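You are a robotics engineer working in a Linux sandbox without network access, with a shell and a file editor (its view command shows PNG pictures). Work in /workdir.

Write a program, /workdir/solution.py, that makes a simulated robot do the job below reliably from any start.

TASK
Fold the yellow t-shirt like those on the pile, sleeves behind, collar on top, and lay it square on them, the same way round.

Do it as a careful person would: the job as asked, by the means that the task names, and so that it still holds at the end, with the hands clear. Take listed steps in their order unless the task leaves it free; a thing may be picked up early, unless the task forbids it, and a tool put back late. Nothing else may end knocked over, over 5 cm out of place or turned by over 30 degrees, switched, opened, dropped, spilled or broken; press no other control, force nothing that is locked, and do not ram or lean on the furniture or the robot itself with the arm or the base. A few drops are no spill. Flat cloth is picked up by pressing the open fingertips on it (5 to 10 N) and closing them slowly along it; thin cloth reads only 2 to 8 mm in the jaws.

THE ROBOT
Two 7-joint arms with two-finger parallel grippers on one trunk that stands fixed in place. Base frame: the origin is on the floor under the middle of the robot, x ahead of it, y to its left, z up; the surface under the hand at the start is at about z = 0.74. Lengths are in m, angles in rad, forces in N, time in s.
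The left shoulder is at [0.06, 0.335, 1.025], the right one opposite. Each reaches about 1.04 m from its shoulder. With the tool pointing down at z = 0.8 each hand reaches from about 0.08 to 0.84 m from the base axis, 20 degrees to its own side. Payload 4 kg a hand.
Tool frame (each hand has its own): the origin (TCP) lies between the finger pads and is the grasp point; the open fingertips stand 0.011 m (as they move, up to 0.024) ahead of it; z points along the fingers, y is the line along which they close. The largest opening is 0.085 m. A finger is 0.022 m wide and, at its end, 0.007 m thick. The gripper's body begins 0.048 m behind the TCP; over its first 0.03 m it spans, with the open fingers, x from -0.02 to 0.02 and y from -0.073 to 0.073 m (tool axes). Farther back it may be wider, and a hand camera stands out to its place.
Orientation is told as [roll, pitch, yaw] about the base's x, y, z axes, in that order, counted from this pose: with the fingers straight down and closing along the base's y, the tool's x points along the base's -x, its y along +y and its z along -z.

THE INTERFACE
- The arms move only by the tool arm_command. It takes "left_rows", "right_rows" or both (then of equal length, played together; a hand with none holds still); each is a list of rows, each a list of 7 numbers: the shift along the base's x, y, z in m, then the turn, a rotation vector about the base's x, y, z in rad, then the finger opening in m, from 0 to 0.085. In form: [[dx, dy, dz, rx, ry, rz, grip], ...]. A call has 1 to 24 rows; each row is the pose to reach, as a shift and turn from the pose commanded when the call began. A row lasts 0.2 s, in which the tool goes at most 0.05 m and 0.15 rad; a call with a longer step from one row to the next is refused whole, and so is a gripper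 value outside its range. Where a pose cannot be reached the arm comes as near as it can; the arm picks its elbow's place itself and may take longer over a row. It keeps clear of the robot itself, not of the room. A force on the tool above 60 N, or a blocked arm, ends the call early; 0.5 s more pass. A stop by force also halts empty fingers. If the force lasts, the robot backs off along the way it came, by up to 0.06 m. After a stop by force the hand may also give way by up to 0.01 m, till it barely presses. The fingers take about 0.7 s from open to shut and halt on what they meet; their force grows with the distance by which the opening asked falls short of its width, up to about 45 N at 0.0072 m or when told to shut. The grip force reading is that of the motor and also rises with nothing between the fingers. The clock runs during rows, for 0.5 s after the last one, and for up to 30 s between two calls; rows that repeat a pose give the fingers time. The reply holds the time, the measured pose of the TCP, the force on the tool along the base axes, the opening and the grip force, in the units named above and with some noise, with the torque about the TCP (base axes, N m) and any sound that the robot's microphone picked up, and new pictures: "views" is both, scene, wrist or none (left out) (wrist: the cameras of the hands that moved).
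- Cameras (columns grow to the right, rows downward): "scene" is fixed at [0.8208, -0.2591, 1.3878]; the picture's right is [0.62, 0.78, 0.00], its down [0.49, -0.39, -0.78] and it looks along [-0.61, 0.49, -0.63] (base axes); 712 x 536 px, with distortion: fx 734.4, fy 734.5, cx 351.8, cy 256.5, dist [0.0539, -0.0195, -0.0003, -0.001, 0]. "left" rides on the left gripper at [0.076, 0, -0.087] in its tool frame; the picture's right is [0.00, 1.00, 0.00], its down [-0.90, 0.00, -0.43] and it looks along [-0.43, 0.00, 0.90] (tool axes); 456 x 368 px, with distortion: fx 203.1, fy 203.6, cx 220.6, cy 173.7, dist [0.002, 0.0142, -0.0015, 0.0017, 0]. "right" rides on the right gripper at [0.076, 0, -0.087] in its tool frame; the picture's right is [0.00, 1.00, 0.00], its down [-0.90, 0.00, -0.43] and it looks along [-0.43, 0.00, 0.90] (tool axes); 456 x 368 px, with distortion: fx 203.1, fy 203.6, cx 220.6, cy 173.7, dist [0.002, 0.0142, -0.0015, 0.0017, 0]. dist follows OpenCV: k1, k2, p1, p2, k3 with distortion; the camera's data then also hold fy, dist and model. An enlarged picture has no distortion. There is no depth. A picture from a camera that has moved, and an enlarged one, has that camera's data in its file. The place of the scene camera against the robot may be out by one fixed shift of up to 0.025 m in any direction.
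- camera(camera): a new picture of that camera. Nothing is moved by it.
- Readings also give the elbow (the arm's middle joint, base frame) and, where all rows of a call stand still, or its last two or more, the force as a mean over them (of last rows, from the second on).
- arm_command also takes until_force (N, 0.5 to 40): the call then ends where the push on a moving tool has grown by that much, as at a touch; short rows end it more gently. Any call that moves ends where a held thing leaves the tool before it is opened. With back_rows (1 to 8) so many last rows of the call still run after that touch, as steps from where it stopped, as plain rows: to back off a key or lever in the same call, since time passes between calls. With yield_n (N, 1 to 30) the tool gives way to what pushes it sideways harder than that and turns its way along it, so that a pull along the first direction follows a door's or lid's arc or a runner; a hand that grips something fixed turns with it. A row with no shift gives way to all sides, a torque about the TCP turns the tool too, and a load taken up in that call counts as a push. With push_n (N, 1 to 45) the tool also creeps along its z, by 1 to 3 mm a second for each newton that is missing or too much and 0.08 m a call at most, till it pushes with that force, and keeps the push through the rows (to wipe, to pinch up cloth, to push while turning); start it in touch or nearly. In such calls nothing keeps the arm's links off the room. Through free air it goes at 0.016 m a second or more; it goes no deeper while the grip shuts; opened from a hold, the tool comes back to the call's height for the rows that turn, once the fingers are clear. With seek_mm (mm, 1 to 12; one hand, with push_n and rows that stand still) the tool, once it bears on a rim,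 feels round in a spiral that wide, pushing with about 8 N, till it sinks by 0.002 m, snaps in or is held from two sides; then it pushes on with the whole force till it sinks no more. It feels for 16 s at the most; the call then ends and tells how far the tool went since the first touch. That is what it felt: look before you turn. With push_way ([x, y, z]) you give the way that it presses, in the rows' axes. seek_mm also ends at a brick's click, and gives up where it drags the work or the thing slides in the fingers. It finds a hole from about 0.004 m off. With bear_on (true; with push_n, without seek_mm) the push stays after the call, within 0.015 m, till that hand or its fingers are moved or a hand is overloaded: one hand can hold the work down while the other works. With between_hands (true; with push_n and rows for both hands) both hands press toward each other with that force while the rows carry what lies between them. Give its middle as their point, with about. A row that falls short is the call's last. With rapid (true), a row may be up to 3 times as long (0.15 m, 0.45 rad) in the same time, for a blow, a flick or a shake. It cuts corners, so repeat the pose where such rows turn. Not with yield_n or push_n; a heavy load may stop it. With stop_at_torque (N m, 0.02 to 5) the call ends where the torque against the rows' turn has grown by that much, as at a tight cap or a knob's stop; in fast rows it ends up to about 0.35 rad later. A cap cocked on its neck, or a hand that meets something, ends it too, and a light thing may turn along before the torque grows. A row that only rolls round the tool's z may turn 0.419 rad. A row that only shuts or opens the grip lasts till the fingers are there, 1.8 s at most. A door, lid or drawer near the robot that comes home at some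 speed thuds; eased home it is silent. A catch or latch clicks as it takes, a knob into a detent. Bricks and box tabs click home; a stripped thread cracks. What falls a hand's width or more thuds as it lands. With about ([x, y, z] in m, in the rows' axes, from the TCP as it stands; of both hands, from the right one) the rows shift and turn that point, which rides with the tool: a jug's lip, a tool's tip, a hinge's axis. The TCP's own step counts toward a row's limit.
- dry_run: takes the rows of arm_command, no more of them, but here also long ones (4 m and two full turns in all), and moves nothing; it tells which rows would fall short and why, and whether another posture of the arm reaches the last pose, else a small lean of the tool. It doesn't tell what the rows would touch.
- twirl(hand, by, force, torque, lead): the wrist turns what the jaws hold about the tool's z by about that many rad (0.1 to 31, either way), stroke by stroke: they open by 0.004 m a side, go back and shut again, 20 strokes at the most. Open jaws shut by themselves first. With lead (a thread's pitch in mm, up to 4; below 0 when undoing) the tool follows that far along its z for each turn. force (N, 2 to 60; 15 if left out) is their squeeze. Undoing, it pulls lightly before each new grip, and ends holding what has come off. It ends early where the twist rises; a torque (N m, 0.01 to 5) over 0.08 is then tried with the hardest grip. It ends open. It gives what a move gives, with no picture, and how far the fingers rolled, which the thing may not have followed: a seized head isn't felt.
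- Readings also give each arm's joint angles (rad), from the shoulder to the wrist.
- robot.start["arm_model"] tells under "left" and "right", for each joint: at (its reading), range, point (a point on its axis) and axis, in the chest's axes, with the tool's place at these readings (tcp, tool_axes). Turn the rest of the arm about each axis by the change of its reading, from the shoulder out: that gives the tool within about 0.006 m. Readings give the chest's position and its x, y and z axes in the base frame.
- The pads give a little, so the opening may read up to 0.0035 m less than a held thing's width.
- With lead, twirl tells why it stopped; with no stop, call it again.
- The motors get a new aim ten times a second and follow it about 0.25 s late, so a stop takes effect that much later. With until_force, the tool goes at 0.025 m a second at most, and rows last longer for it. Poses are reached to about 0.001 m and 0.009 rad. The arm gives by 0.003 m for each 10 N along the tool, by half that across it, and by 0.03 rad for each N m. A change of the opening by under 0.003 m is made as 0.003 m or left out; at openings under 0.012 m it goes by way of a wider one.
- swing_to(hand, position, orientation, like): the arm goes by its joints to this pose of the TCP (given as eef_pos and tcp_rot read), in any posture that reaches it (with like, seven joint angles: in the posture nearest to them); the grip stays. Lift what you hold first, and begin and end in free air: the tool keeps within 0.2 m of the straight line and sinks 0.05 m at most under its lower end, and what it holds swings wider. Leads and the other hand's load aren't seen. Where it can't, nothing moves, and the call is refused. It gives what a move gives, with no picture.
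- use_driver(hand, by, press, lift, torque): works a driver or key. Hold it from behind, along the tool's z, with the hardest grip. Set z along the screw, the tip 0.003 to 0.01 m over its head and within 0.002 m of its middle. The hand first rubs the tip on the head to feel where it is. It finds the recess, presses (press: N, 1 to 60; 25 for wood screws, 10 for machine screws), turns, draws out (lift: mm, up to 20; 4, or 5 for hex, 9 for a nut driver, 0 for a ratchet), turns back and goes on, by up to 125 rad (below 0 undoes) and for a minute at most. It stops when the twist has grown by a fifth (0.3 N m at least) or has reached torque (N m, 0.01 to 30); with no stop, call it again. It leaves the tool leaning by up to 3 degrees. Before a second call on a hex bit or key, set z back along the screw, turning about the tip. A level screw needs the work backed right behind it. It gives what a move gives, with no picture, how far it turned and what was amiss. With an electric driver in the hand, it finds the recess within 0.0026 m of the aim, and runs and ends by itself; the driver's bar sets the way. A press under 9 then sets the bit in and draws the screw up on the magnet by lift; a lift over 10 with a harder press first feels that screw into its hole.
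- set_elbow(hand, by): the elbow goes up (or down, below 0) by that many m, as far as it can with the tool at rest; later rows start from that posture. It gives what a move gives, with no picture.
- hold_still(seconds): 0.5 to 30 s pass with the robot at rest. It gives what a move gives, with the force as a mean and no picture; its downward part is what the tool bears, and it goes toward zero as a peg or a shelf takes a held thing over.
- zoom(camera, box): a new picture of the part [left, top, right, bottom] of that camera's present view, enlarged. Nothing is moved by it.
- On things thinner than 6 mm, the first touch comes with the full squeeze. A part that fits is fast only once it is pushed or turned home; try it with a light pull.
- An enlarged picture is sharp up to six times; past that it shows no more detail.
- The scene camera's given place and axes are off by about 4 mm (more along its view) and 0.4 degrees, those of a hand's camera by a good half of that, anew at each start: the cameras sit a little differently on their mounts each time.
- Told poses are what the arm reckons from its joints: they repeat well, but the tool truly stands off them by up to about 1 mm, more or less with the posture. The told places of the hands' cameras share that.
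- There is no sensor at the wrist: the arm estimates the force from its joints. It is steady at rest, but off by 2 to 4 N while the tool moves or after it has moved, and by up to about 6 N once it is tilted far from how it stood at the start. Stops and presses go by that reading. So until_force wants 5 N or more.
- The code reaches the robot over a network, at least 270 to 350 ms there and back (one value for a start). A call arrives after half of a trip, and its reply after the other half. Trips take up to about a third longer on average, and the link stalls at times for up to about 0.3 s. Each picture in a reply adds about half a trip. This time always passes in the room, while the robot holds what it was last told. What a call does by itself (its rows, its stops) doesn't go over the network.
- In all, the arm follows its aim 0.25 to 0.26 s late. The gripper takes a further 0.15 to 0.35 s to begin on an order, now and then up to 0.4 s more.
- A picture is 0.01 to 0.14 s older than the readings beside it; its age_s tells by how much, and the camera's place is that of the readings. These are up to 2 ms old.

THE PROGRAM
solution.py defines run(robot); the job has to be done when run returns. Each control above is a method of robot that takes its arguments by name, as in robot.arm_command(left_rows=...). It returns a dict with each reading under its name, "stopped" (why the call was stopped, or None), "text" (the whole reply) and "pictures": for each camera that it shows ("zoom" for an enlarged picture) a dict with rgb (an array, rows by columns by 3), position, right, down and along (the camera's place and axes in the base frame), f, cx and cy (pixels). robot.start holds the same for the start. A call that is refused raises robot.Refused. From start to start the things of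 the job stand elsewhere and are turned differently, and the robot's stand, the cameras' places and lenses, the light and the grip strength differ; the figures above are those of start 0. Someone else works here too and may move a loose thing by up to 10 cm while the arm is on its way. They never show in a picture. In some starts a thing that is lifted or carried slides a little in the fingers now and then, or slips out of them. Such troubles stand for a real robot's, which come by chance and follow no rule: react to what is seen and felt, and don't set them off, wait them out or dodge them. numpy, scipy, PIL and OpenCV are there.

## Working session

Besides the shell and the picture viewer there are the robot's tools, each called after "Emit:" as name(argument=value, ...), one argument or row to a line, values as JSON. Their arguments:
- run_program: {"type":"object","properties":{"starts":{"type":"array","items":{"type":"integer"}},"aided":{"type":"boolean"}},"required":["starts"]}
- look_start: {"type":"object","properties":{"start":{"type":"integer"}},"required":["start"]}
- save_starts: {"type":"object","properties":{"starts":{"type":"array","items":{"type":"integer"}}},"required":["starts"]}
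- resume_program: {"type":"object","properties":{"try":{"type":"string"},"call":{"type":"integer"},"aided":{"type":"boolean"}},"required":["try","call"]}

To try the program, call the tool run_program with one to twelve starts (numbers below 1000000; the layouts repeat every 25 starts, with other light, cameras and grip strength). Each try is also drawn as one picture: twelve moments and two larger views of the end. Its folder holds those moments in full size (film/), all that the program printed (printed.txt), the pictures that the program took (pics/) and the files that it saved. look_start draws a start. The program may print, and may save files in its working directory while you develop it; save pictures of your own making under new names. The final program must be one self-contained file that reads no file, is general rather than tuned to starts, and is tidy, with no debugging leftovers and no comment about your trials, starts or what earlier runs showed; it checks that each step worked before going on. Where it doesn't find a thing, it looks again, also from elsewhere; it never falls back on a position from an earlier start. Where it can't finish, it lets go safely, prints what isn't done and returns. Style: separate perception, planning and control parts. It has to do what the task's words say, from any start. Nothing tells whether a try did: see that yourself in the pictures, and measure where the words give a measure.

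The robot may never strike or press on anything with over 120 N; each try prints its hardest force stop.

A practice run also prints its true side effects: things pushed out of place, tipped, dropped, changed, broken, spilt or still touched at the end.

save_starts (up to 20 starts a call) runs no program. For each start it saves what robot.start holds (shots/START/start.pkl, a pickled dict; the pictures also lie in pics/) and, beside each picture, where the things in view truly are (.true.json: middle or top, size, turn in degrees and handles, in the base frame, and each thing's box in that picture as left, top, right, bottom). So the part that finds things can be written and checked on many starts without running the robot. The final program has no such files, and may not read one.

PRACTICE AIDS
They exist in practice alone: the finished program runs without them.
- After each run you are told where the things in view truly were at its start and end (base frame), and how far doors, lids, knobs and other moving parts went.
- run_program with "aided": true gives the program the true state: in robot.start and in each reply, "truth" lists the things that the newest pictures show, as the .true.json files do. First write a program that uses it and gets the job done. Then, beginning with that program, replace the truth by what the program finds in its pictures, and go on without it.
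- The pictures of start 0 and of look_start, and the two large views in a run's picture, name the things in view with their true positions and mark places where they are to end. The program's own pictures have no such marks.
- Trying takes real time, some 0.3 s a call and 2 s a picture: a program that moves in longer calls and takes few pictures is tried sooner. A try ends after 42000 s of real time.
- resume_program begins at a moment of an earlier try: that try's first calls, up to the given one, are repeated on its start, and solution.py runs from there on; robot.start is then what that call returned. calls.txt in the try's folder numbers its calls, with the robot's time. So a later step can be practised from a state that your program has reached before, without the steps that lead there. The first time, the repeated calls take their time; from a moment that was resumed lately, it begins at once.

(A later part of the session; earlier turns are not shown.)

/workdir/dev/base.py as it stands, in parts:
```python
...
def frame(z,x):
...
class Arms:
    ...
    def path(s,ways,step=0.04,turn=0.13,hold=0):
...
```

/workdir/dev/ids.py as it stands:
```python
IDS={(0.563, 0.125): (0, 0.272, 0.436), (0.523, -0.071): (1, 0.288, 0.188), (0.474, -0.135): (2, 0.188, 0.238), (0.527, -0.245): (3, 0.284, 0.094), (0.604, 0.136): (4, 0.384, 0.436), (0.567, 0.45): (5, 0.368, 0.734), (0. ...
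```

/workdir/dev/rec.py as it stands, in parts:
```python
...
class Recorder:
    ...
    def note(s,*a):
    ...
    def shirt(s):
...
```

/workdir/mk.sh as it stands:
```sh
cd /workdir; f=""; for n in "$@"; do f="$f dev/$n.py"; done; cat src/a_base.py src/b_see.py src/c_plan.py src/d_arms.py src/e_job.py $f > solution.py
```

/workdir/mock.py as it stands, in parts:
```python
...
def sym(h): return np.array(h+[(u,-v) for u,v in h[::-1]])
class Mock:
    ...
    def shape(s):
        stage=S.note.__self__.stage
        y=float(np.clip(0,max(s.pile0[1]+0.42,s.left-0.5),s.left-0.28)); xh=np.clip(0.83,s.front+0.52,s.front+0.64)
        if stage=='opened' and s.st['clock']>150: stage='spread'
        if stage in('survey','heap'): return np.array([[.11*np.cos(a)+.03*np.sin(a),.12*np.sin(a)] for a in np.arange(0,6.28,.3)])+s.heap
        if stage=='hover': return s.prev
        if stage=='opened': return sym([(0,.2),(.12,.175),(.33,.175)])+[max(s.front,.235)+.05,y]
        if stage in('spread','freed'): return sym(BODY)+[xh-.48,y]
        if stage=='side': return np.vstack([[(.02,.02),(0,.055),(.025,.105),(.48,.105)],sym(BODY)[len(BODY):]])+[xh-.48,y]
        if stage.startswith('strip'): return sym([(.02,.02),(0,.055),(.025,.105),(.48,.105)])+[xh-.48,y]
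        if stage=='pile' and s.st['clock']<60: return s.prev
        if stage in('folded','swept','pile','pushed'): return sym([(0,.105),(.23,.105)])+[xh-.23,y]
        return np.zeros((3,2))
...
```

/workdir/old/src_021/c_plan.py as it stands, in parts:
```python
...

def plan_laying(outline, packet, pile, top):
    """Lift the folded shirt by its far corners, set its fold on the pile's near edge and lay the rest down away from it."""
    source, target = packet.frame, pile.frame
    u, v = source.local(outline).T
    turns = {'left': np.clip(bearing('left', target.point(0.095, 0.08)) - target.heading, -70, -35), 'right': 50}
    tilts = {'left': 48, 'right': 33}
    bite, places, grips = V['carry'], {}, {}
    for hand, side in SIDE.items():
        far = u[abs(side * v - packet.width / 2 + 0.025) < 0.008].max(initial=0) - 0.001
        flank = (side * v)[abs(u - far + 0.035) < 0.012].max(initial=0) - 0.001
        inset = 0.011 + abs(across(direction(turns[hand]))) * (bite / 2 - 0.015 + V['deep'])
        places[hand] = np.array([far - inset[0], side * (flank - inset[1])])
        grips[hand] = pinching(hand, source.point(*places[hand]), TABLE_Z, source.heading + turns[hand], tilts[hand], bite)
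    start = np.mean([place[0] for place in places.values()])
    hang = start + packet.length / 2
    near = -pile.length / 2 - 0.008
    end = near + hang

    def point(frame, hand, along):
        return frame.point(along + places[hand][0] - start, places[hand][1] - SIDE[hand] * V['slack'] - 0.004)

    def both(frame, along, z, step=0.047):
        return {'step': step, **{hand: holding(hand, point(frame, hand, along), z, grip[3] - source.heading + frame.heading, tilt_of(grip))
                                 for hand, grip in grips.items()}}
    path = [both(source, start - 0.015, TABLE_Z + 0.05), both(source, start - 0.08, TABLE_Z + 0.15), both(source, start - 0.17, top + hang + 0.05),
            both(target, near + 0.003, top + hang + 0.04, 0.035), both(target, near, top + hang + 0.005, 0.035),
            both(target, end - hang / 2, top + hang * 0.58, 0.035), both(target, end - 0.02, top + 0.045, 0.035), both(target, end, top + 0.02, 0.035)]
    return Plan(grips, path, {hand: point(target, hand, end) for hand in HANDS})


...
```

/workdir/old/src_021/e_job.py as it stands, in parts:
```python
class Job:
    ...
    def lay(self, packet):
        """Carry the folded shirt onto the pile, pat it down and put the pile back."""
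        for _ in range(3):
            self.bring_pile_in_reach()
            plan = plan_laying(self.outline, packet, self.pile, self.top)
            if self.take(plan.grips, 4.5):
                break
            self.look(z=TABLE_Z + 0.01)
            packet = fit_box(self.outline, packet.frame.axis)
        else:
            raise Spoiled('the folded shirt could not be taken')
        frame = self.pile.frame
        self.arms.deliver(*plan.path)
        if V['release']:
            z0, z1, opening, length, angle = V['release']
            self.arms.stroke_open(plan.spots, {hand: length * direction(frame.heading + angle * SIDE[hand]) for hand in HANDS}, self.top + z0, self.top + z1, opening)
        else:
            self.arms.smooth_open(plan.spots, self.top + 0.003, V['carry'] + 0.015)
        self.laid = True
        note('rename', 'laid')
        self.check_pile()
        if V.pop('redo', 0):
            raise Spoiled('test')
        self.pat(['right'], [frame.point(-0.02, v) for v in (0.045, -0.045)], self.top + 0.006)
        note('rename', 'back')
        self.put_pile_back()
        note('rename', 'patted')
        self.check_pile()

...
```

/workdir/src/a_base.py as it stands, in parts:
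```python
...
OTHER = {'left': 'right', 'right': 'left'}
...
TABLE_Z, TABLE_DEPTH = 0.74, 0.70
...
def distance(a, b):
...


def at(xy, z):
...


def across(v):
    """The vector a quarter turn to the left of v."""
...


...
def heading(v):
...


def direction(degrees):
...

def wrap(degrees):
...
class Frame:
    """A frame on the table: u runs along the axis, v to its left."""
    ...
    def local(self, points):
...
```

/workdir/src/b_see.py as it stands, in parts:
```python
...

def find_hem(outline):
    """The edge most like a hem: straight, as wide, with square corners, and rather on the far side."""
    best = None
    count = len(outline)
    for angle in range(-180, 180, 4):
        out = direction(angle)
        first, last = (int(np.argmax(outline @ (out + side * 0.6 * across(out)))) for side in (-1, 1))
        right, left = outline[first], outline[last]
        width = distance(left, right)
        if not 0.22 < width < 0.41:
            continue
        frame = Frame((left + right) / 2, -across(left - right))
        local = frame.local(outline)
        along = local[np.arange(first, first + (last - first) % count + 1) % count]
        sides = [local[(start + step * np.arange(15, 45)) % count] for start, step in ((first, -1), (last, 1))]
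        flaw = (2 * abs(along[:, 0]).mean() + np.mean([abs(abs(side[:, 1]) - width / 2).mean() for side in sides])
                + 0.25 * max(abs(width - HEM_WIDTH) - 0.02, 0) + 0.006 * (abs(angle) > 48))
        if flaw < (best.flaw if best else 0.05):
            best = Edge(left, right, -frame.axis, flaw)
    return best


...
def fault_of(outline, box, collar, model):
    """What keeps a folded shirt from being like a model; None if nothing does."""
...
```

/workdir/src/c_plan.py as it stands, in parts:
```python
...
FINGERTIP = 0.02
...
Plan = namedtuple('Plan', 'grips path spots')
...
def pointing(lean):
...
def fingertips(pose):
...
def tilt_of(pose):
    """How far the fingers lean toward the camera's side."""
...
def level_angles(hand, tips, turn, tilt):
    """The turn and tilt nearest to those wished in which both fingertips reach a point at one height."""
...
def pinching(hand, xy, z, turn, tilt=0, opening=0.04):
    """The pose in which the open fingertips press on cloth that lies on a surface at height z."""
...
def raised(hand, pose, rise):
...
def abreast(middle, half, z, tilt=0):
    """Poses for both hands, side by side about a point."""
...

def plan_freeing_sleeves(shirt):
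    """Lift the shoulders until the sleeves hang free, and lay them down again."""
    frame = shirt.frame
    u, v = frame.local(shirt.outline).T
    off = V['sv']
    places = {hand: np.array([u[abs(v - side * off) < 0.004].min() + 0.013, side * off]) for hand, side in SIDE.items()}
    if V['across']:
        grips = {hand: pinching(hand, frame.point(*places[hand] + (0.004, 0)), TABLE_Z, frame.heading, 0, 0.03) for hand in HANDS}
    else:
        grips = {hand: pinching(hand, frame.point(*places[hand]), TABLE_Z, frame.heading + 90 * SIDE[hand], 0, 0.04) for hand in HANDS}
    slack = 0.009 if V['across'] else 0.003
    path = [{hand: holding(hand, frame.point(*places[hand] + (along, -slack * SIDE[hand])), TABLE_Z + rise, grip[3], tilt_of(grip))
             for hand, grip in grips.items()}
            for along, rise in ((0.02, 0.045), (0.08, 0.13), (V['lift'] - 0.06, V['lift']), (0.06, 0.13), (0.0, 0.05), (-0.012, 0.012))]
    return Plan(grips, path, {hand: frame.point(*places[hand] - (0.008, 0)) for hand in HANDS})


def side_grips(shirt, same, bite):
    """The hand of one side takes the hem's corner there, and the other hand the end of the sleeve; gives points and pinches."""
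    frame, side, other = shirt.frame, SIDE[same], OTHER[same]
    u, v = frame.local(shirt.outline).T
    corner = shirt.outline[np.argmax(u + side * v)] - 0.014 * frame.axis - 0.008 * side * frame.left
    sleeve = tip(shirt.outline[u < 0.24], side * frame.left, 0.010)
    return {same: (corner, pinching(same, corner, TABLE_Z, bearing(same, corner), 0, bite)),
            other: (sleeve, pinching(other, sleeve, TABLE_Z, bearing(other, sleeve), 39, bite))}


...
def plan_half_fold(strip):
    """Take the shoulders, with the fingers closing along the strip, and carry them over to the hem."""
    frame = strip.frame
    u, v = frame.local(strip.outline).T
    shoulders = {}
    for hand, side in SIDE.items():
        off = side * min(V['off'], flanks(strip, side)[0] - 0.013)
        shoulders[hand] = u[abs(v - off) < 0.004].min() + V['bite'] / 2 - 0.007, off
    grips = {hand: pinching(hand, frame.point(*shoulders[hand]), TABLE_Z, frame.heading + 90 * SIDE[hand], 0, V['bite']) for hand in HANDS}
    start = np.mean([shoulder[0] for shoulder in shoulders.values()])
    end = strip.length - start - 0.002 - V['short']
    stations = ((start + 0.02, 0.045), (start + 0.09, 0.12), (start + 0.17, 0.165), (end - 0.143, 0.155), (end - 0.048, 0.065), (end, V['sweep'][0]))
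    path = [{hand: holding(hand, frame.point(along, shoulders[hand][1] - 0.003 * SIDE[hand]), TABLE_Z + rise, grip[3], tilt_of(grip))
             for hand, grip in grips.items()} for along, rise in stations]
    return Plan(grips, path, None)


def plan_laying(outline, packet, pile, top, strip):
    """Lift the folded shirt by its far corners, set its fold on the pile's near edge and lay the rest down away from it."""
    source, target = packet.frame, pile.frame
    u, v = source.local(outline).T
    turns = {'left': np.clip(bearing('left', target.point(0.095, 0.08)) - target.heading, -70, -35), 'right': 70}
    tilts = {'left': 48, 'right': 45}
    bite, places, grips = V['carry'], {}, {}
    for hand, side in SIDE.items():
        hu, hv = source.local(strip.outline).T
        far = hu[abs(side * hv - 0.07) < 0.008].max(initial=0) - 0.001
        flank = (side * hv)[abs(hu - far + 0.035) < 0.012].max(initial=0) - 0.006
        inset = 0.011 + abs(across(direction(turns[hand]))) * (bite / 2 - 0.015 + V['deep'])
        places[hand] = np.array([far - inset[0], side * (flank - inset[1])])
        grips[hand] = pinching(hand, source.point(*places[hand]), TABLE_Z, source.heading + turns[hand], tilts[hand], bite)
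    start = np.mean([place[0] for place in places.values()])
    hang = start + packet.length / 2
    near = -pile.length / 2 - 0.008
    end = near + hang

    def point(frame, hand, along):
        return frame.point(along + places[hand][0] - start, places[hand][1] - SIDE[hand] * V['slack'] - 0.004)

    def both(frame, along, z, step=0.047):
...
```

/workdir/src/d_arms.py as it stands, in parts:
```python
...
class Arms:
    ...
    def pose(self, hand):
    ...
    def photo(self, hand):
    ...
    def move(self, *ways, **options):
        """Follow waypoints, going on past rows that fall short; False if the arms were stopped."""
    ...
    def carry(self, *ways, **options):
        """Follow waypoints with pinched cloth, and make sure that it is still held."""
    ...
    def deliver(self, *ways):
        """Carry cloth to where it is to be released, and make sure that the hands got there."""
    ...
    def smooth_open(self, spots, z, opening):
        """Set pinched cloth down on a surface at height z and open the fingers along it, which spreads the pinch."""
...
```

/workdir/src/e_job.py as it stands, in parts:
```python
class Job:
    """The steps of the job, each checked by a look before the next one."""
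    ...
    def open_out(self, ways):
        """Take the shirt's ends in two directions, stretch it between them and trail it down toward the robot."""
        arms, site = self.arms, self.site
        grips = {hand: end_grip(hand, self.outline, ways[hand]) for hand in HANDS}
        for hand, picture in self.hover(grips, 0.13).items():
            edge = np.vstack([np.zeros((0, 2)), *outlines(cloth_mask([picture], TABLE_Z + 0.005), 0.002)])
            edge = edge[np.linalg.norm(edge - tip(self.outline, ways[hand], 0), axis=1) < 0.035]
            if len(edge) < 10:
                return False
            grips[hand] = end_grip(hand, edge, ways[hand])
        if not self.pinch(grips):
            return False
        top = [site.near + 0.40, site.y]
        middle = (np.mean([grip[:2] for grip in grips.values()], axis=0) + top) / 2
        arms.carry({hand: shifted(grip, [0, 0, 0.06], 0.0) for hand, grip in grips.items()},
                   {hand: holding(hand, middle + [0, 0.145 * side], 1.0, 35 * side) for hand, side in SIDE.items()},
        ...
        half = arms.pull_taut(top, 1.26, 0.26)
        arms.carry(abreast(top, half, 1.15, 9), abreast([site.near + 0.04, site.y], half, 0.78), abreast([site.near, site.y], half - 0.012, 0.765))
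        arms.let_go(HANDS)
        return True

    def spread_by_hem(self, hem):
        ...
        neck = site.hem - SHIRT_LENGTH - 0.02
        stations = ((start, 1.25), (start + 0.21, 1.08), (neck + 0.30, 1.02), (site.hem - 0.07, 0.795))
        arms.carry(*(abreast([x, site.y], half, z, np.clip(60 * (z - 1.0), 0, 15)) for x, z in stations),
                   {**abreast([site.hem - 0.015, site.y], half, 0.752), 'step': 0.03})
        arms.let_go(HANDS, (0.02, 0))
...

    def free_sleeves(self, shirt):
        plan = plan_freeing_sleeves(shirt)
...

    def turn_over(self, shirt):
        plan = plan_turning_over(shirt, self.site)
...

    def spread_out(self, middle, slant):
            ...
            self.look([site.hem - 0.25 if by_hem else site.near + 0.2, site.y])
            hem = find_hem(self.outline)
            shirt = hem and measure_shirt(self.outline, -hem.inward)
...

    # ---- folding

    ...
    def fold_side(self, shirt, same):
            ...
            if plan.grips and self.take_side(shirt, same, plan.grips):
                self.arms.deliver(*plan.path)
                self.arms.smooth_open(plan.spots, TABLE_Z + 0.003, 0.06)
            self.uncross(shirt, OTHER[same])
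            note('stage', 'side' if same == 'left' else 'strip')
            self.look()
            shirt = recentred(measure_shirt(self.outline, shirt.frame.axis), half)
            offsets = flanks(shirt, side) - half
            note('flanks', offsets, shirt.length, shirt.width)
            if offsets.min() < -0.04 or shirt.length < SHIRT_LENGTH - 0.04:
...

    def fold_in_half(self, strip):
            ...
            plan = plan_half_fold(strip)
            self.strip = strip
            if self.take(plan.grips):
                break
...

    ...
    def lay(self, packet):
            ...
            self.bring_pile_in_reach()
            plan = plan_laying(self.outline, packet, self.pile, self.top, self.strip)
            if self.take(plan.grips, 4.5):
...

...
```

View /workdir/tmp/a.png

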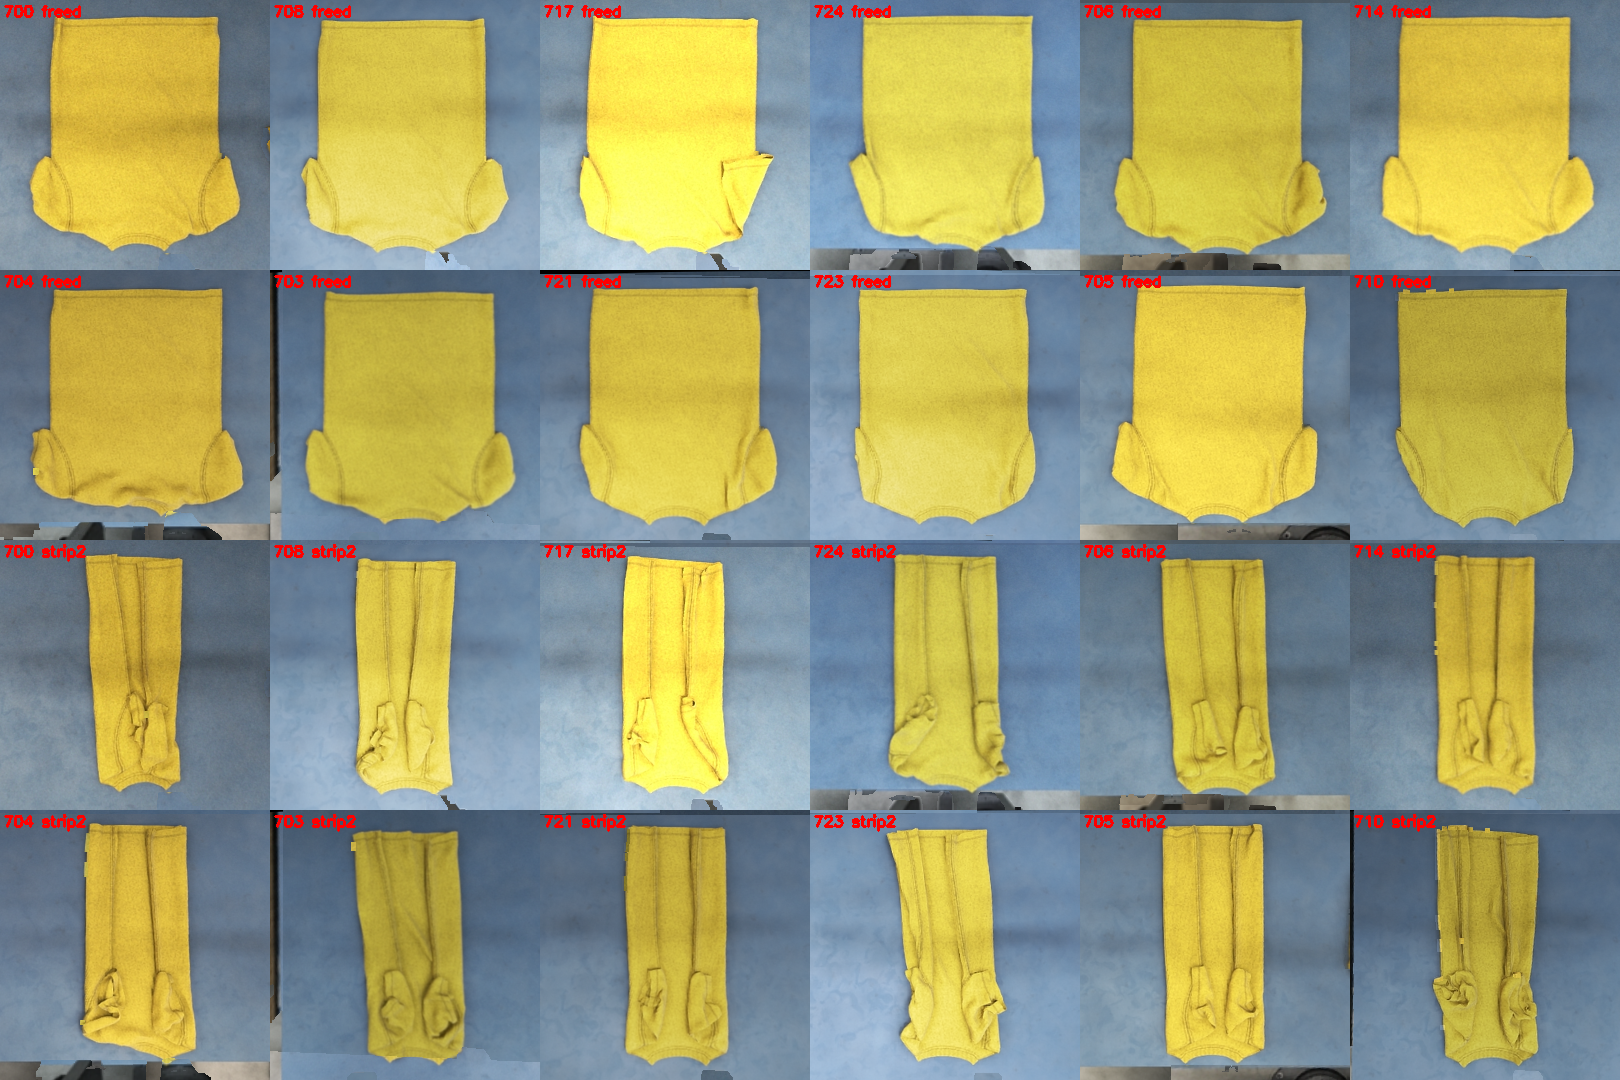

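View /workdir/tmp/b.png

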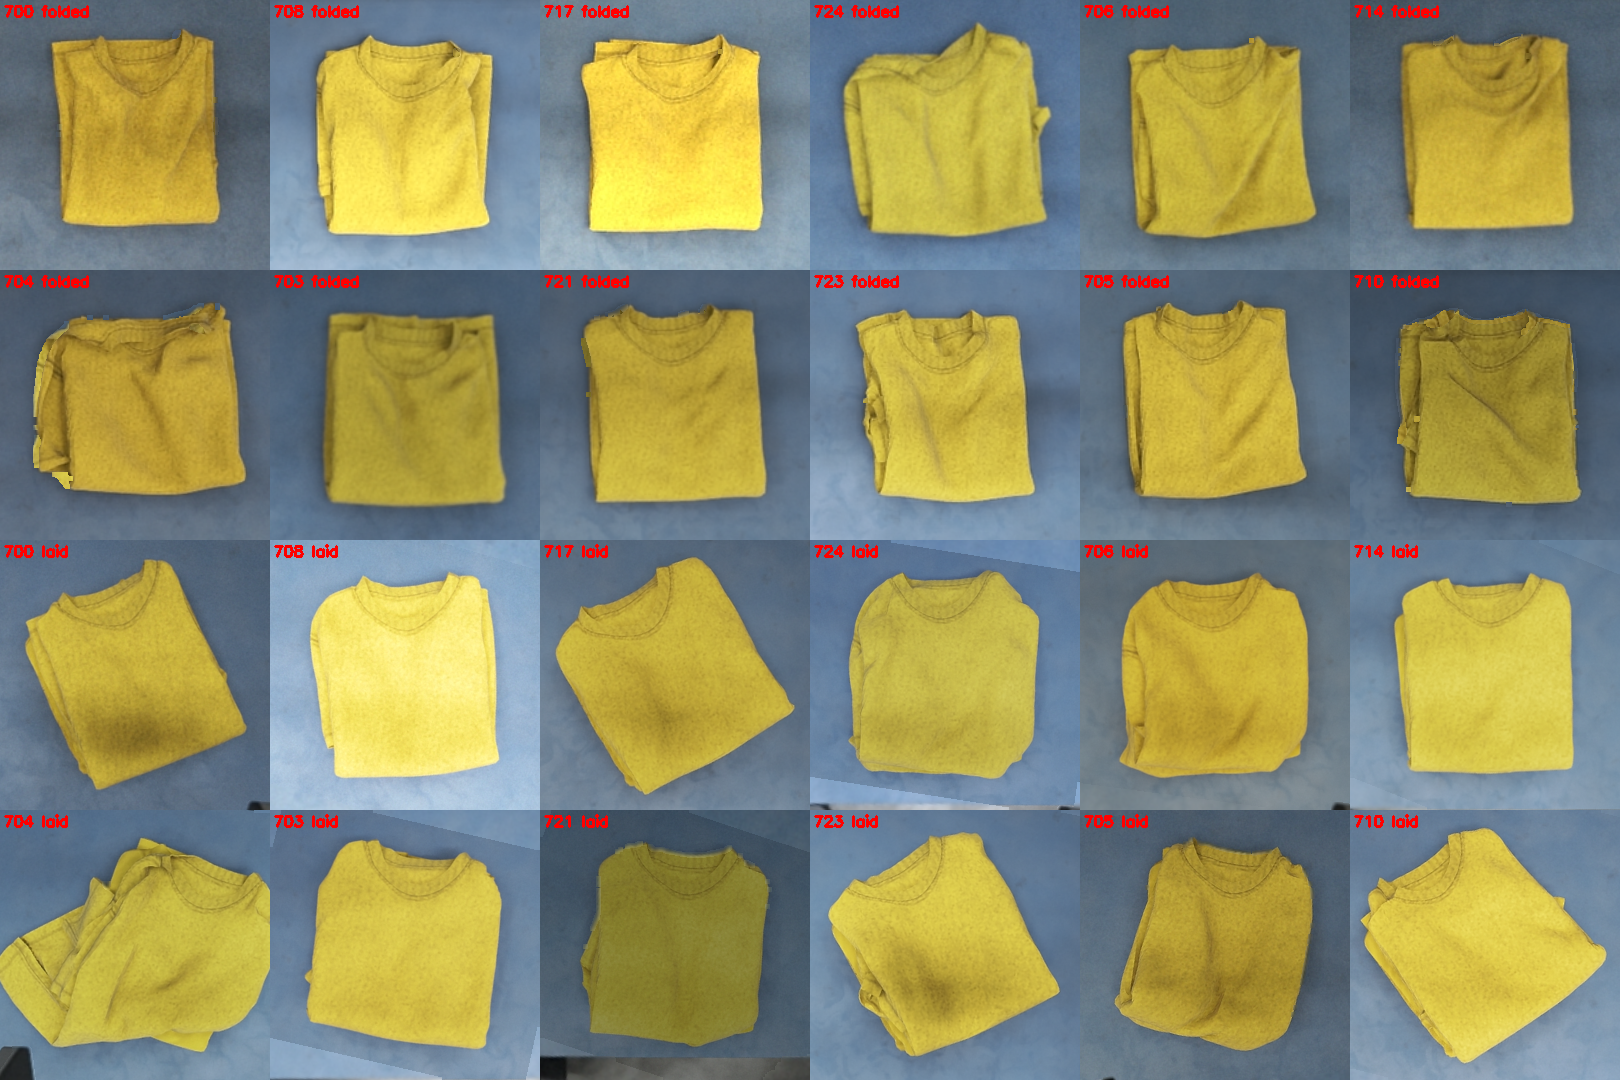

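```bash
cd /workdir; python ca.py 17 19 21 23 24 | sed 's/turn//g;s/tilt//g;s/bite//g'; python cg.py 721 724 706 705 700 708 717 714 723 710 703 610
```

```text
017:300 | l   -71   48  40 in   2 F  5.9> 6.7 o 2.1>2.1 back -92  | r    49   33  40 in -11 F  6.6> 8.9 o 2.8>2.4 back   9 
017:303 | l   -59   48  50 in  20 F 10.4>10.4 o 5.2>4.4 back  -7  | r    44   33  50 in  14 F  7.7>10.7 o 5.2>4.8 back  -9 
017:306 | l   -53   48  50 in  10 F  9.5>10.8 o 3.2>3.2 back  -8  | r    44   39  50 in  -2 F  5.4> 7.8 o 3.5>3.5 back  36 
017:313 | l   -70   48  50 in  12 F  4.3> 3.3 o 3.2>2.8 back -13  | r    50   33  50 in   9 F  7.4> 8.9 o 4.4>4.0 back  57 
017:314 | l   -67   48  50 in  10 F  6.4> 6.2 o 3.6>3.6 back   8  | r    50   33  50 in   6 F  6.1> 7.5 o 4.3>4.0 back  16 
017:316 | l   -36   48  50 in  13 F  6.1> 7.2 o 2.8>2.8 back   9  | r    49   33  50 in  -2 F  7.0> 8.1 o 4.8>4.4 back  -5 
017:321 | l   -63   48  40 in   0 F  8.7>10.3 o 4.0>4.0 back  29  | r    49   33  40 in   7 F  6.3> 7.1 o 3.2>3.2 back -75 
017:323 | l   -73   48  50 in  14 F  6.3> 8.9 o 4.0>4.0 back  18  | r    47   33  50 in   5 F  3.9> 7.0 o 3.1>3.1 back -18 
017:324 | l   -46   51  40 in   8 F  6.3> 6.7 o 3.5>3.5 back  19  | r    46   45  40 in   6 F  6.6> 9.4 o 2.4>2.4 back  57 
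019:400 | l   -69   48  50 in  15 F  5.8> 6.2 o 4.9>4.6 back  11  | r    51   33  50 in   5 F  3.4> 8.8 o 5.3>4.9 back  17 
019:404 | l   -29   48  50 in  13 F  7.2> 7.4 o 4.8>4.8 back   8  | r    46   57  50 in  -1 F  9.3>10.1 o 8.0>7.6 back  21 
019:405 | l   -30   48  50 in   7 F  9.1>10.2 o 4.8>4.8 back  16  | r    33   57  50 in  -7 F -0.6>-1.8 o 0.0>24.8 back   8 
019:408 | l   -71   48  50 in  10 F 10.4>10.2 o 4.4>4.0 back  10  | r    48   33  50 in  11 F  4.7> 8.7 o 4.4>4.0 back   9 
019:410 | l   -70   48  50 in  35 F  9.2>13.6 o 6.8>4.8 back  26  | r    50   33  50 in  18 F  4.8> 6.7 o 7.6>6.8 back 168*
019:413 | l   -69   48  50 in  22 F  6.9> 8.6 o 5.2>4.0 back   0  | r    51   33  50 in   6 F  6.4> 9.5 o 6.0>5.2 back   7 
019:414 | l   -67   48  50 in  10 F  7.0> 8.8 o 6.5>5.3 back   9  | r    51   33  50 in   2 F 10.8>11.9 o 4.3>4.0 back  31 
019:421 | l   -61   48  50 in   2 F  6.0> 7.3 o 3.6>3.2 back   5  | r    49   33  50 in  -0 F  6.0> 6.9 o 4.0>4.0 back  43 
019:423 | l   -66   48  50 in  15 F  7.0> 6.8 o 2.9>2.4 back 107* | r    54   33  50 in -21 F  4.6> 7.4 o 4.4>4.0 back  70*
019:424 | l   -45   48  50 in  14 F  6.3> 6.5 o 3.2>3.2 back -18  | r    47   54  50 in -10 F  7.9> 9.5 o 3.8>3.8 back 166*
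021:503 | l   -60   48  50 in   2 F  7.9> 7.3 o 3.9>3.9 back 230* | r    50   33  50 in   5 F  6.4> 8.3 o 3.9>3.6 back  51 
021:504 | l   -35   48  50 in  -7 F  6.7> 6.1 o 7.6>7.3 back 233* | r    47   39  50 in -21 F  6.9> 6.3 o 2.0>2.0 back 157*
021:505 | l   -38   48  50 in   3 F  6.2> 9.1 o 6.1>6.1 back  51  | r    47   54  50 in  23 F  5.3> 8.1 o 3.5>3.5 back 229*
021:506 | l   -44   48  50 in   7 F  4.5> 7.6 o 4.5>4.0 back  47  | r    52   48  50 in  -5 F  9.6> 8.4 o 4.0>3.5 back 216*
021:508 | l   -68   48  50 in  10 F  8.1> 9.9 o 5.6>5.2 back  15  | r    50   33  50 in   4 F  4.9> 7.2 o 4.1>4.1 back  25 
021:510 | l   -70   48  50 in  12 F  6.9> 6.6 o 3.1>3.1 back  10  | r    50   33  50 in   4 F  7.3> 8.8 o 3.1>2.7 back  18 
021:514 | l   -66   48  50 in   9 F  4.6> 9.1 o 8.1>6.9 back  23  | r    50   33  50 in   8 F  3.5> 6.5 o 4.8>4.5 back  23 
021:517 | l   -68   48  50 in  22 F  5.5> 7.3 o 6.8>3.2 back  45  | r    52   33  50 in  11 F  8.1>10.2 o 4.0>4.0 back 152*
021:521 | l   -58   48  50 in  23 F  7.6> 6.9 o 6.5>6.1 back  17  | r    53   33  50 in   3 F  8.2>11.0 o 6.5>6.1 back 236*
021:523 | l   -67   48  50 in  21 F  3.0> 4.3 o 3.6>3.6 back   9  | r    53   33  50 in  -3 F  5.4> 7.3 o 4.8>4.4 back  42 
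021:524 | l   -52   48  50 in -15 F  7.3>10.4 o 3.0>3.0 back 229* | r    45   39  50 in -21 F  7.8> 7.2 o 3.0>3.0 back 155*
023:603 | l   -62   48  50 in  22 F  6.5> 7.0 o 6.8>4.3 back   5  | r    67   45  50 in  23 F  5.3> 8.7 o 5.0>4.7 back   7 
023:604 | l   -39   48  50 in  21 F 10.0>11.1 o 6.5>5.3 back 108* | r    58   45  50 in  26 F  6.1> 6.8 o 3.7>3.7 back 111*
023:605 | l   -42   48  50 in  45 F  8.1>10.5 o 8.3>7.9 back  18  | r    52   48  50 in  41 F  3.2> 3.8 o 4.3>4.3 back  51 
023:610 | l   -71   48  50 in  12 F  8.6> 8.4 o 9.1>8.3 back  30  | r    69   45  50 in  18 F  9.1> 9.8 o 5.7>5.2 back  24 
023:614 | l   -65   48  50 in  82 F  5.6> 7.2 o 6.4>5.2 back  34  | r    71   45  50 in   8 F  8.4> 8.6 o 6.4>4.4 back -17 
024:700 | l   -68   48  50 in  14 F  7.6> 9.2 o 4.1>4.1 back   3  | r    72   45  50 in  10 F  6.0> 6.8 o 7.0>5.9 back  18 
024:703 | l   -48   48  50 in  37 F  4.7> 5.8 o 4.4>4.0 back  -5  | r    69   45  50 in  35 F 14.7>18.2 o 6.8>6.4 back  21 
024:704 | l   -32   48  50 in  23 F  4.6> 4.9 o 4.3>4.3 back 227* | r    64   45  50 in  26 F  3.5> 4.6 o 4.3>4.3 back 161*
024:705 | l   -31   48  50 in  16 F  8.6> 9.1 o 6.5>5.9 back  34  | r    50   57  50 in  25 F  6.0> 6.6 o 4.3>4.3 back 176*
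024:706 | l   -50   48  50 in  34 F  3.2> 5.6 o 8.9>7.6 back  10  | r    64   45  50 in  29 F 10.8>11.2 o 7.6>7.6 back 171*
024:708 | l   -69   48  50 in   3 F  3.8> 6.6 o 3.8>3.8 back  13  | r    69   45  50 in   8 F  7.9> 8.5 o 4.9>4.6 back  14 
024:710 | l   -70   48  50 in   9 F  9.7> 9.9 o 5.3>4.8 back  19  | r    70   45  50 in   4 F  5.5> 6.9 o 4.8>4.4 back  49 
024:714 | l   -65   48  50 in  11 F  5.8> 5.8 o 4.7>4.5 back  11  | r    72   45  50 in  15 F  6.3> 7.0 o 6.5>5.3 back  14 
024:717 | l   -68   48  50 in  14 F  5.3> 4.0 o 3.6>3.6 back  -3  | r    72   45  50 in  14 F  8.2> 8.8 o 7.2>6.4 back  21 
024:721 | l   -57   48  50 in  10 F  4.3> 5.2 o 6.6>3.8 back  15  | r    73   45  50 in  13 F  6.6> 8.2 o 5.9>4.9 back 162*
024:723 | l   -66   48  50 in  24 F 11.7>11.7 o 4.1>3.2 back  11  | r    74   45  50 in   5 F  8.3> 8.2 o 6.5>4.9 back  31 
024:724 | l   -46   48  50 in  20 F  8.9>10.1 o 7.6>7.2 back  22  | r    66   45  50 in  16 F 13.2>13.4 o 6.1>5.1 back 187*
```

View /workdir/tmp/a.png

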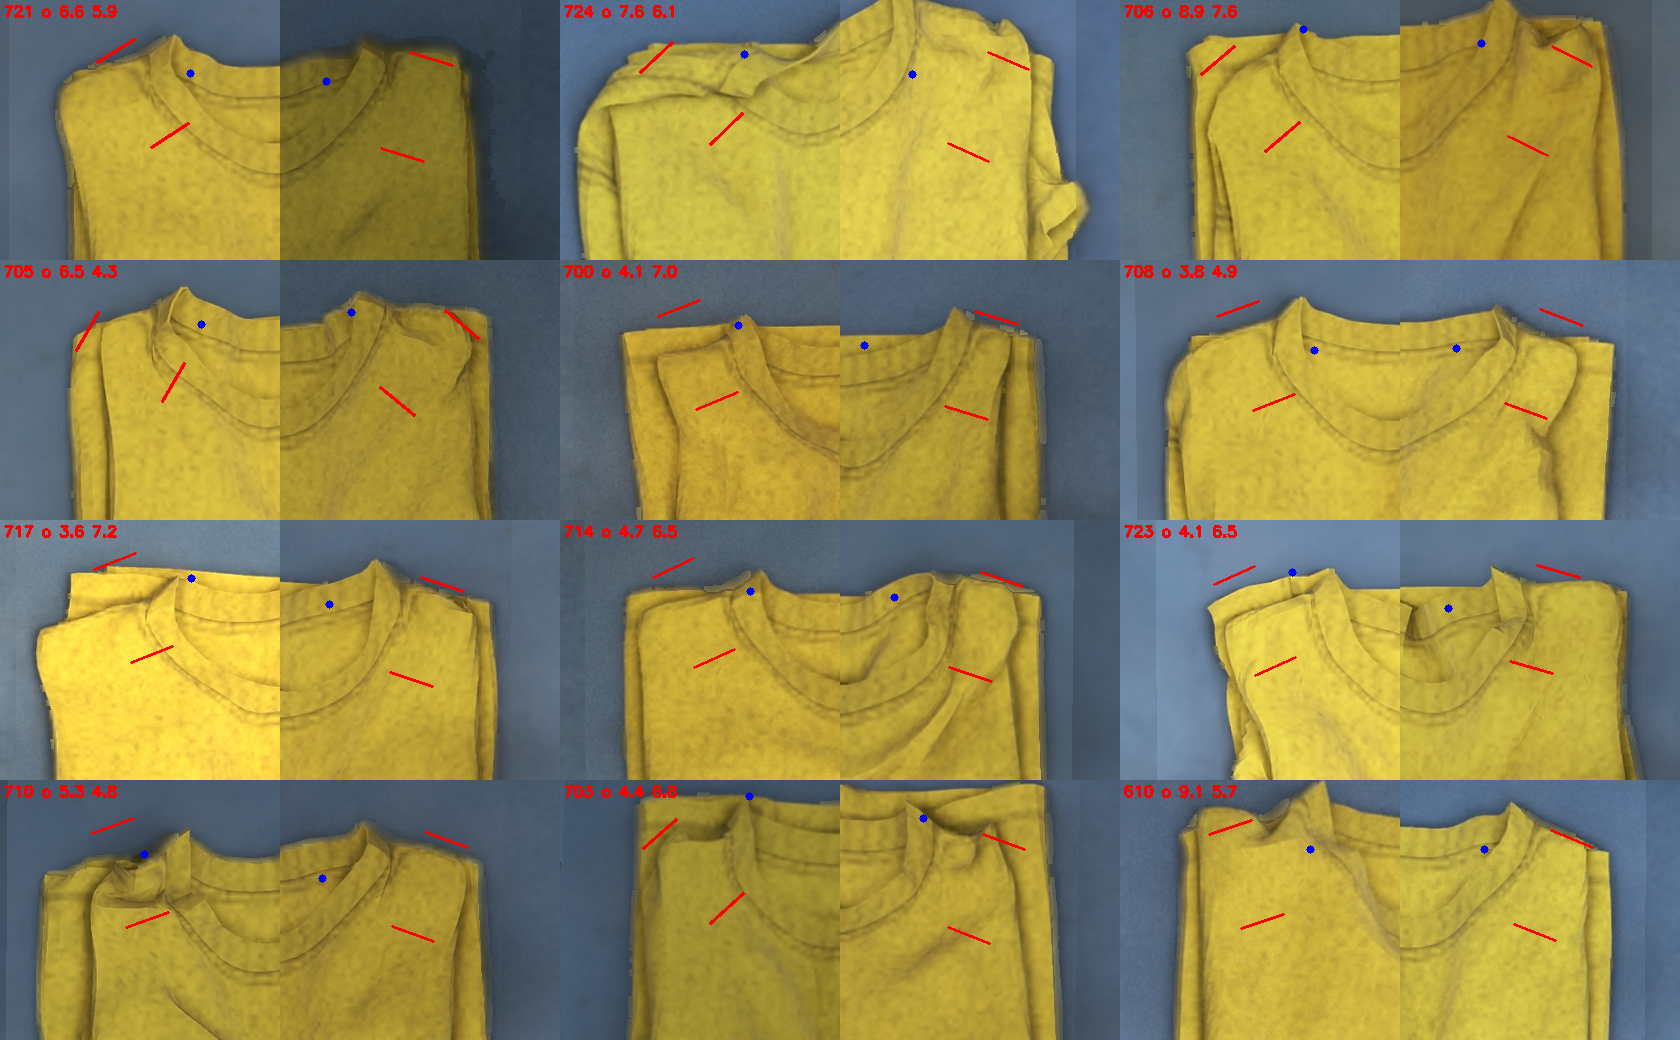

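```bash
cd /workdir; mkdir -p old/src_024; cp src/* dev/var.py old/src_024/; python - <<'EOF'
p='src/c_plan.py'; s=open(p).read()
a=s.index('def plan_freeing_sleeves'); b=s.index('def side_grips')
s=s[:a]+s[b:]
s=s.replace("def plan_laying(outline, packet, pile, top, strip):","def plan_laying(outline, packet, pile, top):")
a=s.index("        hu, hv = source.local(strip.outline).T"); b=s.index("    start = np.mean([place[0]")
s=s[:a]+'''        far = u[abs(side * v - 0.08) < 0.008].max(initial=0)
        flank = (side * v)[abs(u - far + 0.025) < 0.012].max(initial=0)
        spot = source.point(far - 0.022, side * (min(flank, 0.11) - 0.023))
        turn, tilt = level_angles(hand, at(spot, TABLE_Z), source.heading + turns[hand], tilts[hand])
        closing = Frame(spot, side * across(direction(turn)))
        ahead, aside = closing.local(outline).T
        spot = closing.point(ahead[abs(aside) < 0.008].max() + 0.005 - bite / 2, 0)
        places[hand], grips[hand] = source.local(spot), pinching(hand, spot, TABLE_Z, turn, tilt, bite)
        if V['roll']:
            g = grips[hand]; lean = g[4:6] - V['roll'] * closing.axis
            grips[hand] = np.array([*fingertips(g) - FINGERTIP * pointing(lean) + [0, 0, 0.003], g[3], *lean, g[6]])
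'''+s[b:]
s=s.replace("""             for hand, grip in grips.items()} for along, rise in stations]
    return Plan(grips, path, None)""","""             for hand, grip in grips.items()} for along, rise in stations]
    path[-1] = {hand: raised(hand, pose, 0.022 * np.sin(np.radians(abs(pose[4:6] @ frame.axis)))) for hand, pose in path[-1].items()}
    return Plan(grips, path, None)""")
open(p,'w').write(s)

p='src/e_job.py'; s=open(p).read()
old=open('old/src_021/e_job.py').read()
a=s.index('    def free_sleeves'); b=s.index('    # ---- folding')
s=s[:a]+old[old.index('    def turn_over'):old.index('    # ---- folding')]+s[b:]
s=s.replace(", self.top, self.strip)",", self.top)").replace("            self.strip = strip\n","")
s=s.replace("""        top = [site.near + 0.40, site.y]
""","""        top = [site.near + 0.15 if V['reverse'] else site.near + 0.40, site.y]
""")
s=s.replace("""        arms.carry(abreast(top, half, 1.15, 9), abreast([site.near + 0.04, site.y], half, 0.78), abreast([site.near, site.y], half - 0.012, 0.765))
""","""        if V['reverse']:
            x = site.near + 0.04
            arms.carry(abreast([x, site.y], half, 1.2, 12), abreast([x, site.y], half, 1.15, 9), abreast([x + 0.36, site.y], half, 0.78), abreast([x + 0.40, site.y], half - 0.012, 0.765))
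        else:
            arms.carry(abreast(top, half, 1.15, 9), abreast([site.near + 0.04, site.y], half, 0.78), abreast([site.near, site.y], half - 0.012, 0.765))
""")
s=s.replace("""        stations = ((start, 1.25), (start + 0.21, 1.08), (neck + 0.30, 1.02), (site.hem - 0.07, 0.795))
""","""        stations = ((start, 1.25), (start + 0.21, 1.08), (neck + 0.30, 1.02), (site.hem - 0.07, 0.795))
        note('stage', 'hang'); arms.photo('scene')
""")
s=s.replace("""                self.arms.smooth_open(plan.spots, TABLE_Z + 0.003, 0.06)
""","""                self.arms.smooth_open(plan.spots, TABLE_Z + 0.003, 0.06)
                hand = OTHER[same]
                if V['wipe'] and hand in plan.spots:
                    u, g = shirt.frame.local(plan.spots[hand])[0], plan.grips[hand]
                    self.arms.move(*({hand: pinching(hand, shirt.frame.point(u, side * v), TABLE_Z + z, g[3], tilt_of(g), 0.035), 'step': step}
                                     for v, z, step in ((0.10, 0.07, 0.047), (0.10, V['wipe'], 0.03), (0.0, V['wipe'], 0.02), (-0.01, 0.1, 0.047))))
""")
s=s.replace("""        self.arms.deliver(*plan.path)
        if V['release']:""","""        self.arms.carry(*plan.path[:2])
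        note('stage', 'lifted'); self.arms.photo('left'); self.arms.photo('right')
        self.arms.deliver(*plan.path[2:])
        if V['release']:""")
open(p,'w').write(s)
p='mock.py'; s=open(p).read()
s=s.replace("if stage=='opened': return","if stage=='opened' and S.V.get('reverse'): return (sym([(0,.2),(.12,.175),(.33,.175)])*-1)+[max(s.front,.235)+.5,y]\n        if stage=='lifted': return s.prev\n        if stage=='opened': return")
open(p,'w').write(s)
EOF
cat > dev/var.py <<'EOF'
V={}
BASE=dict(carry=0.05,roll=0,slack=0.006,release=(0.010,0.010,0.035,0.04,45),bite=0.04,short=0.010,line=0.013,sweep=(0.023,0.045,0),
          off=0.088,reverse=1,wipe=0)
B=dict(carry=0.056,roll=5)
PLAN={0:{}, 8:B, 17:dict(reverse=0,wipe=0.012), 21:{}, 23:dict(reverse=0,wipe=0.008,**B), 24:{},
      6:B, 5:{}, 4:dict(reverse=0,wipe=0.012), 14:dict(reverse=0,wipe=0.008), 10:B, 3:{}}
TIME_LIMIT=300
def choose(rec):
    sid=IDS[min(IDS,key=lambda k:distance(k,rec.shirt()['centre'][:2]))][0]
    V.clear(); V.update(BASE,**PLAN.get(sid,PLAN[0]))
class End(BaseException): pass
def _end(self,*a): raise End()
Job.hang_out=_end
_check=Job.check
def check(self,outline,box,collar):
    f=fault_of(outline,box,collar,self.pile)
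    if f: note('fault',f)
    if self.laid: raise End()
Job.check=check
EOF
sh mk.sh ids var rec; timeout 550 python mock.py 0 8 17 5 6 3 4;  python - <<'EOF'
import re
for i in (0,8,5):
  t=open(f'/workdir/tmp/mock{i}.txt').read(); print([l for l in t.split('\n') if l.startswith('## grips')][1::4])
t=open('/workdir/tmp/mock0.txt').read(); t=t[t.index('stage heap'):t.index('stage spread')]
print('\n'.join(l[:70] for l in t.split('\n') if l.startswith(('   l','## grips','## shirt')) ))
EOF
```

```text
fl -0.002 0.001; fl -0.000 0.003; packet 0.23 0.208 0.972 0.001 3.0 [0.042, -0.002]; laid [-0.002, -0.001] 0.0 0.005; packet 0.232 0.211 0.972 0.002 3.0 [0.043, -0.0];  clock 179.8
fl -0.000 0.001; fl 0.001 0.003; packet 0.228 0.207 0.973 0.002 3.0 [0.043, -0.001]; laid [-0.002, 0.001] 0.0 0.003; packet 0.231 0.211 0.972 0.002 3.0 [0.043, -0.001];  clock 182.2
fl -0.003 0.002; fl -0.001 0.002; packet 0.228 0.208 0.979 0.002 3.0 [0.043, -0.001]; laid [-0.002, 0.0] 0.0 0.002; packet 0.231 0.211 0.971 0.001 3.0 [0.042, -0.001];  clock 186.0
fl -0.002 0.003; fl -0.001 0.004; packet 0.228 0.208 0.976 0.002 3.0 [0.043, -0.002]; laid [-0.002, -0.001] 0.0 0.003; packet 0.231 0.212 0.974 0.001 3.0 [0.044, -0.001];  clock 176.0
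fl -0.002 0.002; fl 0.000 0.003; packet 0.228 0.209 0.972 0.001 3.0 [0.044, -0.0]; laid [-0.002, 0.0] 0.0 0.003; packet 0.23 0.212 0.969 0.002 3.0 [0.043, -0.001];  clock 192.6
fl -0.003 0.002; fl -0.001 0.002; packet 0.228 0.207 0.968 0.002 3.0 [0.042, 0.0]; laid [-0.002, 0.001] 0.0 0.004; packet 0.232 0.211 0.968 0.002 3.0 [0.043, -0.002];  clock 189.3
fl -0.001 0.002; fl -0.000 0.003; packet 0.23 0.209 0.978 0.001 3.0 [0.043, -0.0]; laid [-0.001, 0.0] 0.0 0.003; packet 0.232 0.212 0.968 0.002 3.0 [0.043, -0.001];  clock 185.6
['## grips [0.457, 0.185, 0.763, 0.0, 0.0, 0.0, 0.04] [0.457, -0.133, 0.763, 0.0, 0.0, 0.0, 0.04]', '## grips [0.811, 0.119, 0.763, -69.388, 16.898, -44.927, 0.05] [0.811, -0.063, 0.763, 70.612, 14.939, 42.448, 0.05]']
['## grips [0.421, 0.161, 0.763, 0.0, 0.0, 0.0, 0.04] [0.421, -0.157, 0.763, 0.0, 0.0, 0.0, 0.04]', '## grips [0.8, 0.092, 0.765, -66.952, 14.191, -46.126, 0.056] [0.8, -0.086, 0.766, 69.72, 10.907, 43.944, 0.056]']
['## grips [0.555, 0.441, 0.763, 0.0, 0.0, 0.0, 0.04] [0.555, 0.123, 0.763, 0.0, 0.0, 0.0, 0.04]', '## grips [0.863, 0.376, 0.763, -35.137, 39.253, -27.626, 0.05] [0.864, 0.185, 0.761, 34.791, 46.811, 32.523, 0.05]']
   l [0.4918, 0.2979, 1.2396] [0, 12, -180] F[0, 0, 0.0] o0.085 0.1 q[
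## grips [0.667, 0.185, 0.764, 17.541, -11.442, -3.617, 0.045] [0.463,
   l [0.6666, 0.1851, 0.8944] [1, -10, -163] F[0, 0, 0.0] o0.045 0.1 q
   l [0.6643, 0.1836, 0.7643] [0, -12, -162] F[0, 0, 8.0] o0.045 0.1 q
   l [0.6643, 0.1836, 0.7643] [0, -12, -162] F[0, 0, 8.0] o0.004 0.1 q
   l [0.5536, 0.2025, 0.9838] [-1, -2, -148] F[0, 0, 0.0] o0.004 0.1 q
   l [0.489, 0.1413, 1.2793] [0, 15, 165] F[0, 0, 0.0] o0.004 0.1 q[0.
   l [0.489, 0.1771, 1.2793] [0, 15, 174] F[0, 0, 0.0] o0.004 0.1 q[0.
   l [0.489, 0.2021, 1.2793] [0, 15, 174] F[0, 0, 0.0] o0.004 0.1 q[0.
   l [0.489, 0.2196, 1.2793] [0, 15, 174] F[0, 0, 0.0] o0.004 0.1 q[0.
   l [0.489, 0.2319, 1.2793] [0, 15, 174] F[0, 0, 0.0] o0.004 0.1 q[0.
   l [0.7813, 0.2198, 0.7848] [1, 8, 175] F[0, 0, 8.0] o0.004 0.1 q[0.
   l [0.7806, 0.2199, 0.8947] [1, 10, 175] F[0, 0, 0.0] o0.035 0.1 q[0
   l [0.4698, 0.17, 1.2396] [0, 12, 180] F[0, 0, 0.0] o0.085 0.1 q[0.0
## shirt 0.006 -147.072 0.423 0.279 0.119 False
## grips [0.457, 0.185, 0.763, 0.0, 0.0, 0.0, 0.04] [0.457, -0.133, 0.
   l [0.457, 0.185, 0.8631] [0, 0, -180] F[0, 0, 0.0] o0.04 0.1 q[0.0,
   l [0.457, 0.185, 0.7631] [0, 0, -180] F[0, 0, 8.0] o0.04 0.1 q[0.0,
   l [0.457, 0.185, 0.7631] [0, 0, -180] F[0, 0, 8.0] o0.004 0.1 q[0.0
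   l [0.495, 0.1303, 1.2893] [0, 15, 165] F[0, 0, 0.0] o0.004 0.1 q[0.
   l [0.495, 0.1493, 1.2893] [0, 15, 169] F[0, 0, 0.0] o0.004 0.1 q[0.
   l [0.495, 0.1626, 1.2893] [0, 15, 169] F[0, 0, 0.0] o0.004 0.1 q[0.
   l [0.758, 0.1621, 0.8149] [1, 6, 172] F[0, 0, 8.0] o0.004 0.1 q[0.0
   l [0.8103, 0.1627, 0.7714] [1, 14, 172] F[0, 0, 8.0] o0.004 0.1 q[0
   l [0.8283, 0.1631, 0.8808] [2, 20, 173] F[0, 0, 0.0] o0.035 0.1 q[0
```

```bash
cd /workdir; python - <<'EOF'
p='src/b_see.py'; s=open(p).read()
s=s.replace("def find_hem(outline):","def find_hem(outline, expected):").replace("and rather on the far side.","and rather toward an expected heading.").replace("0.006 * (abs(angle) > 48)","0.006 * (abs(wrap(angle - expected)) > 48)")
open(p,'w').write(s)
p='src/e_job.py'; s=open(p).read()
s=s.replace("hem = find_hem(self.outline)","hem = find_hem(self.outline, 180 if V['reverse'] and not by_hem else 0)")
open(p,'w').write(s)
EOF
sh mk.sh ids var rec; timeout 550 python mock.py 0 17
```

```text
fl -0.002 0.001; fl -0.000 0.003; packet 0.23 0.208 0.972 0.001 3.0 [0.042, -0.002]; laid [-0.002, -0.001] 0.0 0.005; packet 0.232 0.211 0.972 0.002 3.0 [0.042, -0.0];  clock 179.8
fl -0.003 0.002; fl -0.001 0.002; packet 0.228 0.208 0.979 0.002 3.0 [0.042, -0.001]; laid [-0.002, 0.0] 0.0 0.003; packet 0.231 0.211 0.97 0.001 3.0 [0.042, -0.001];  clock 186.0
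```

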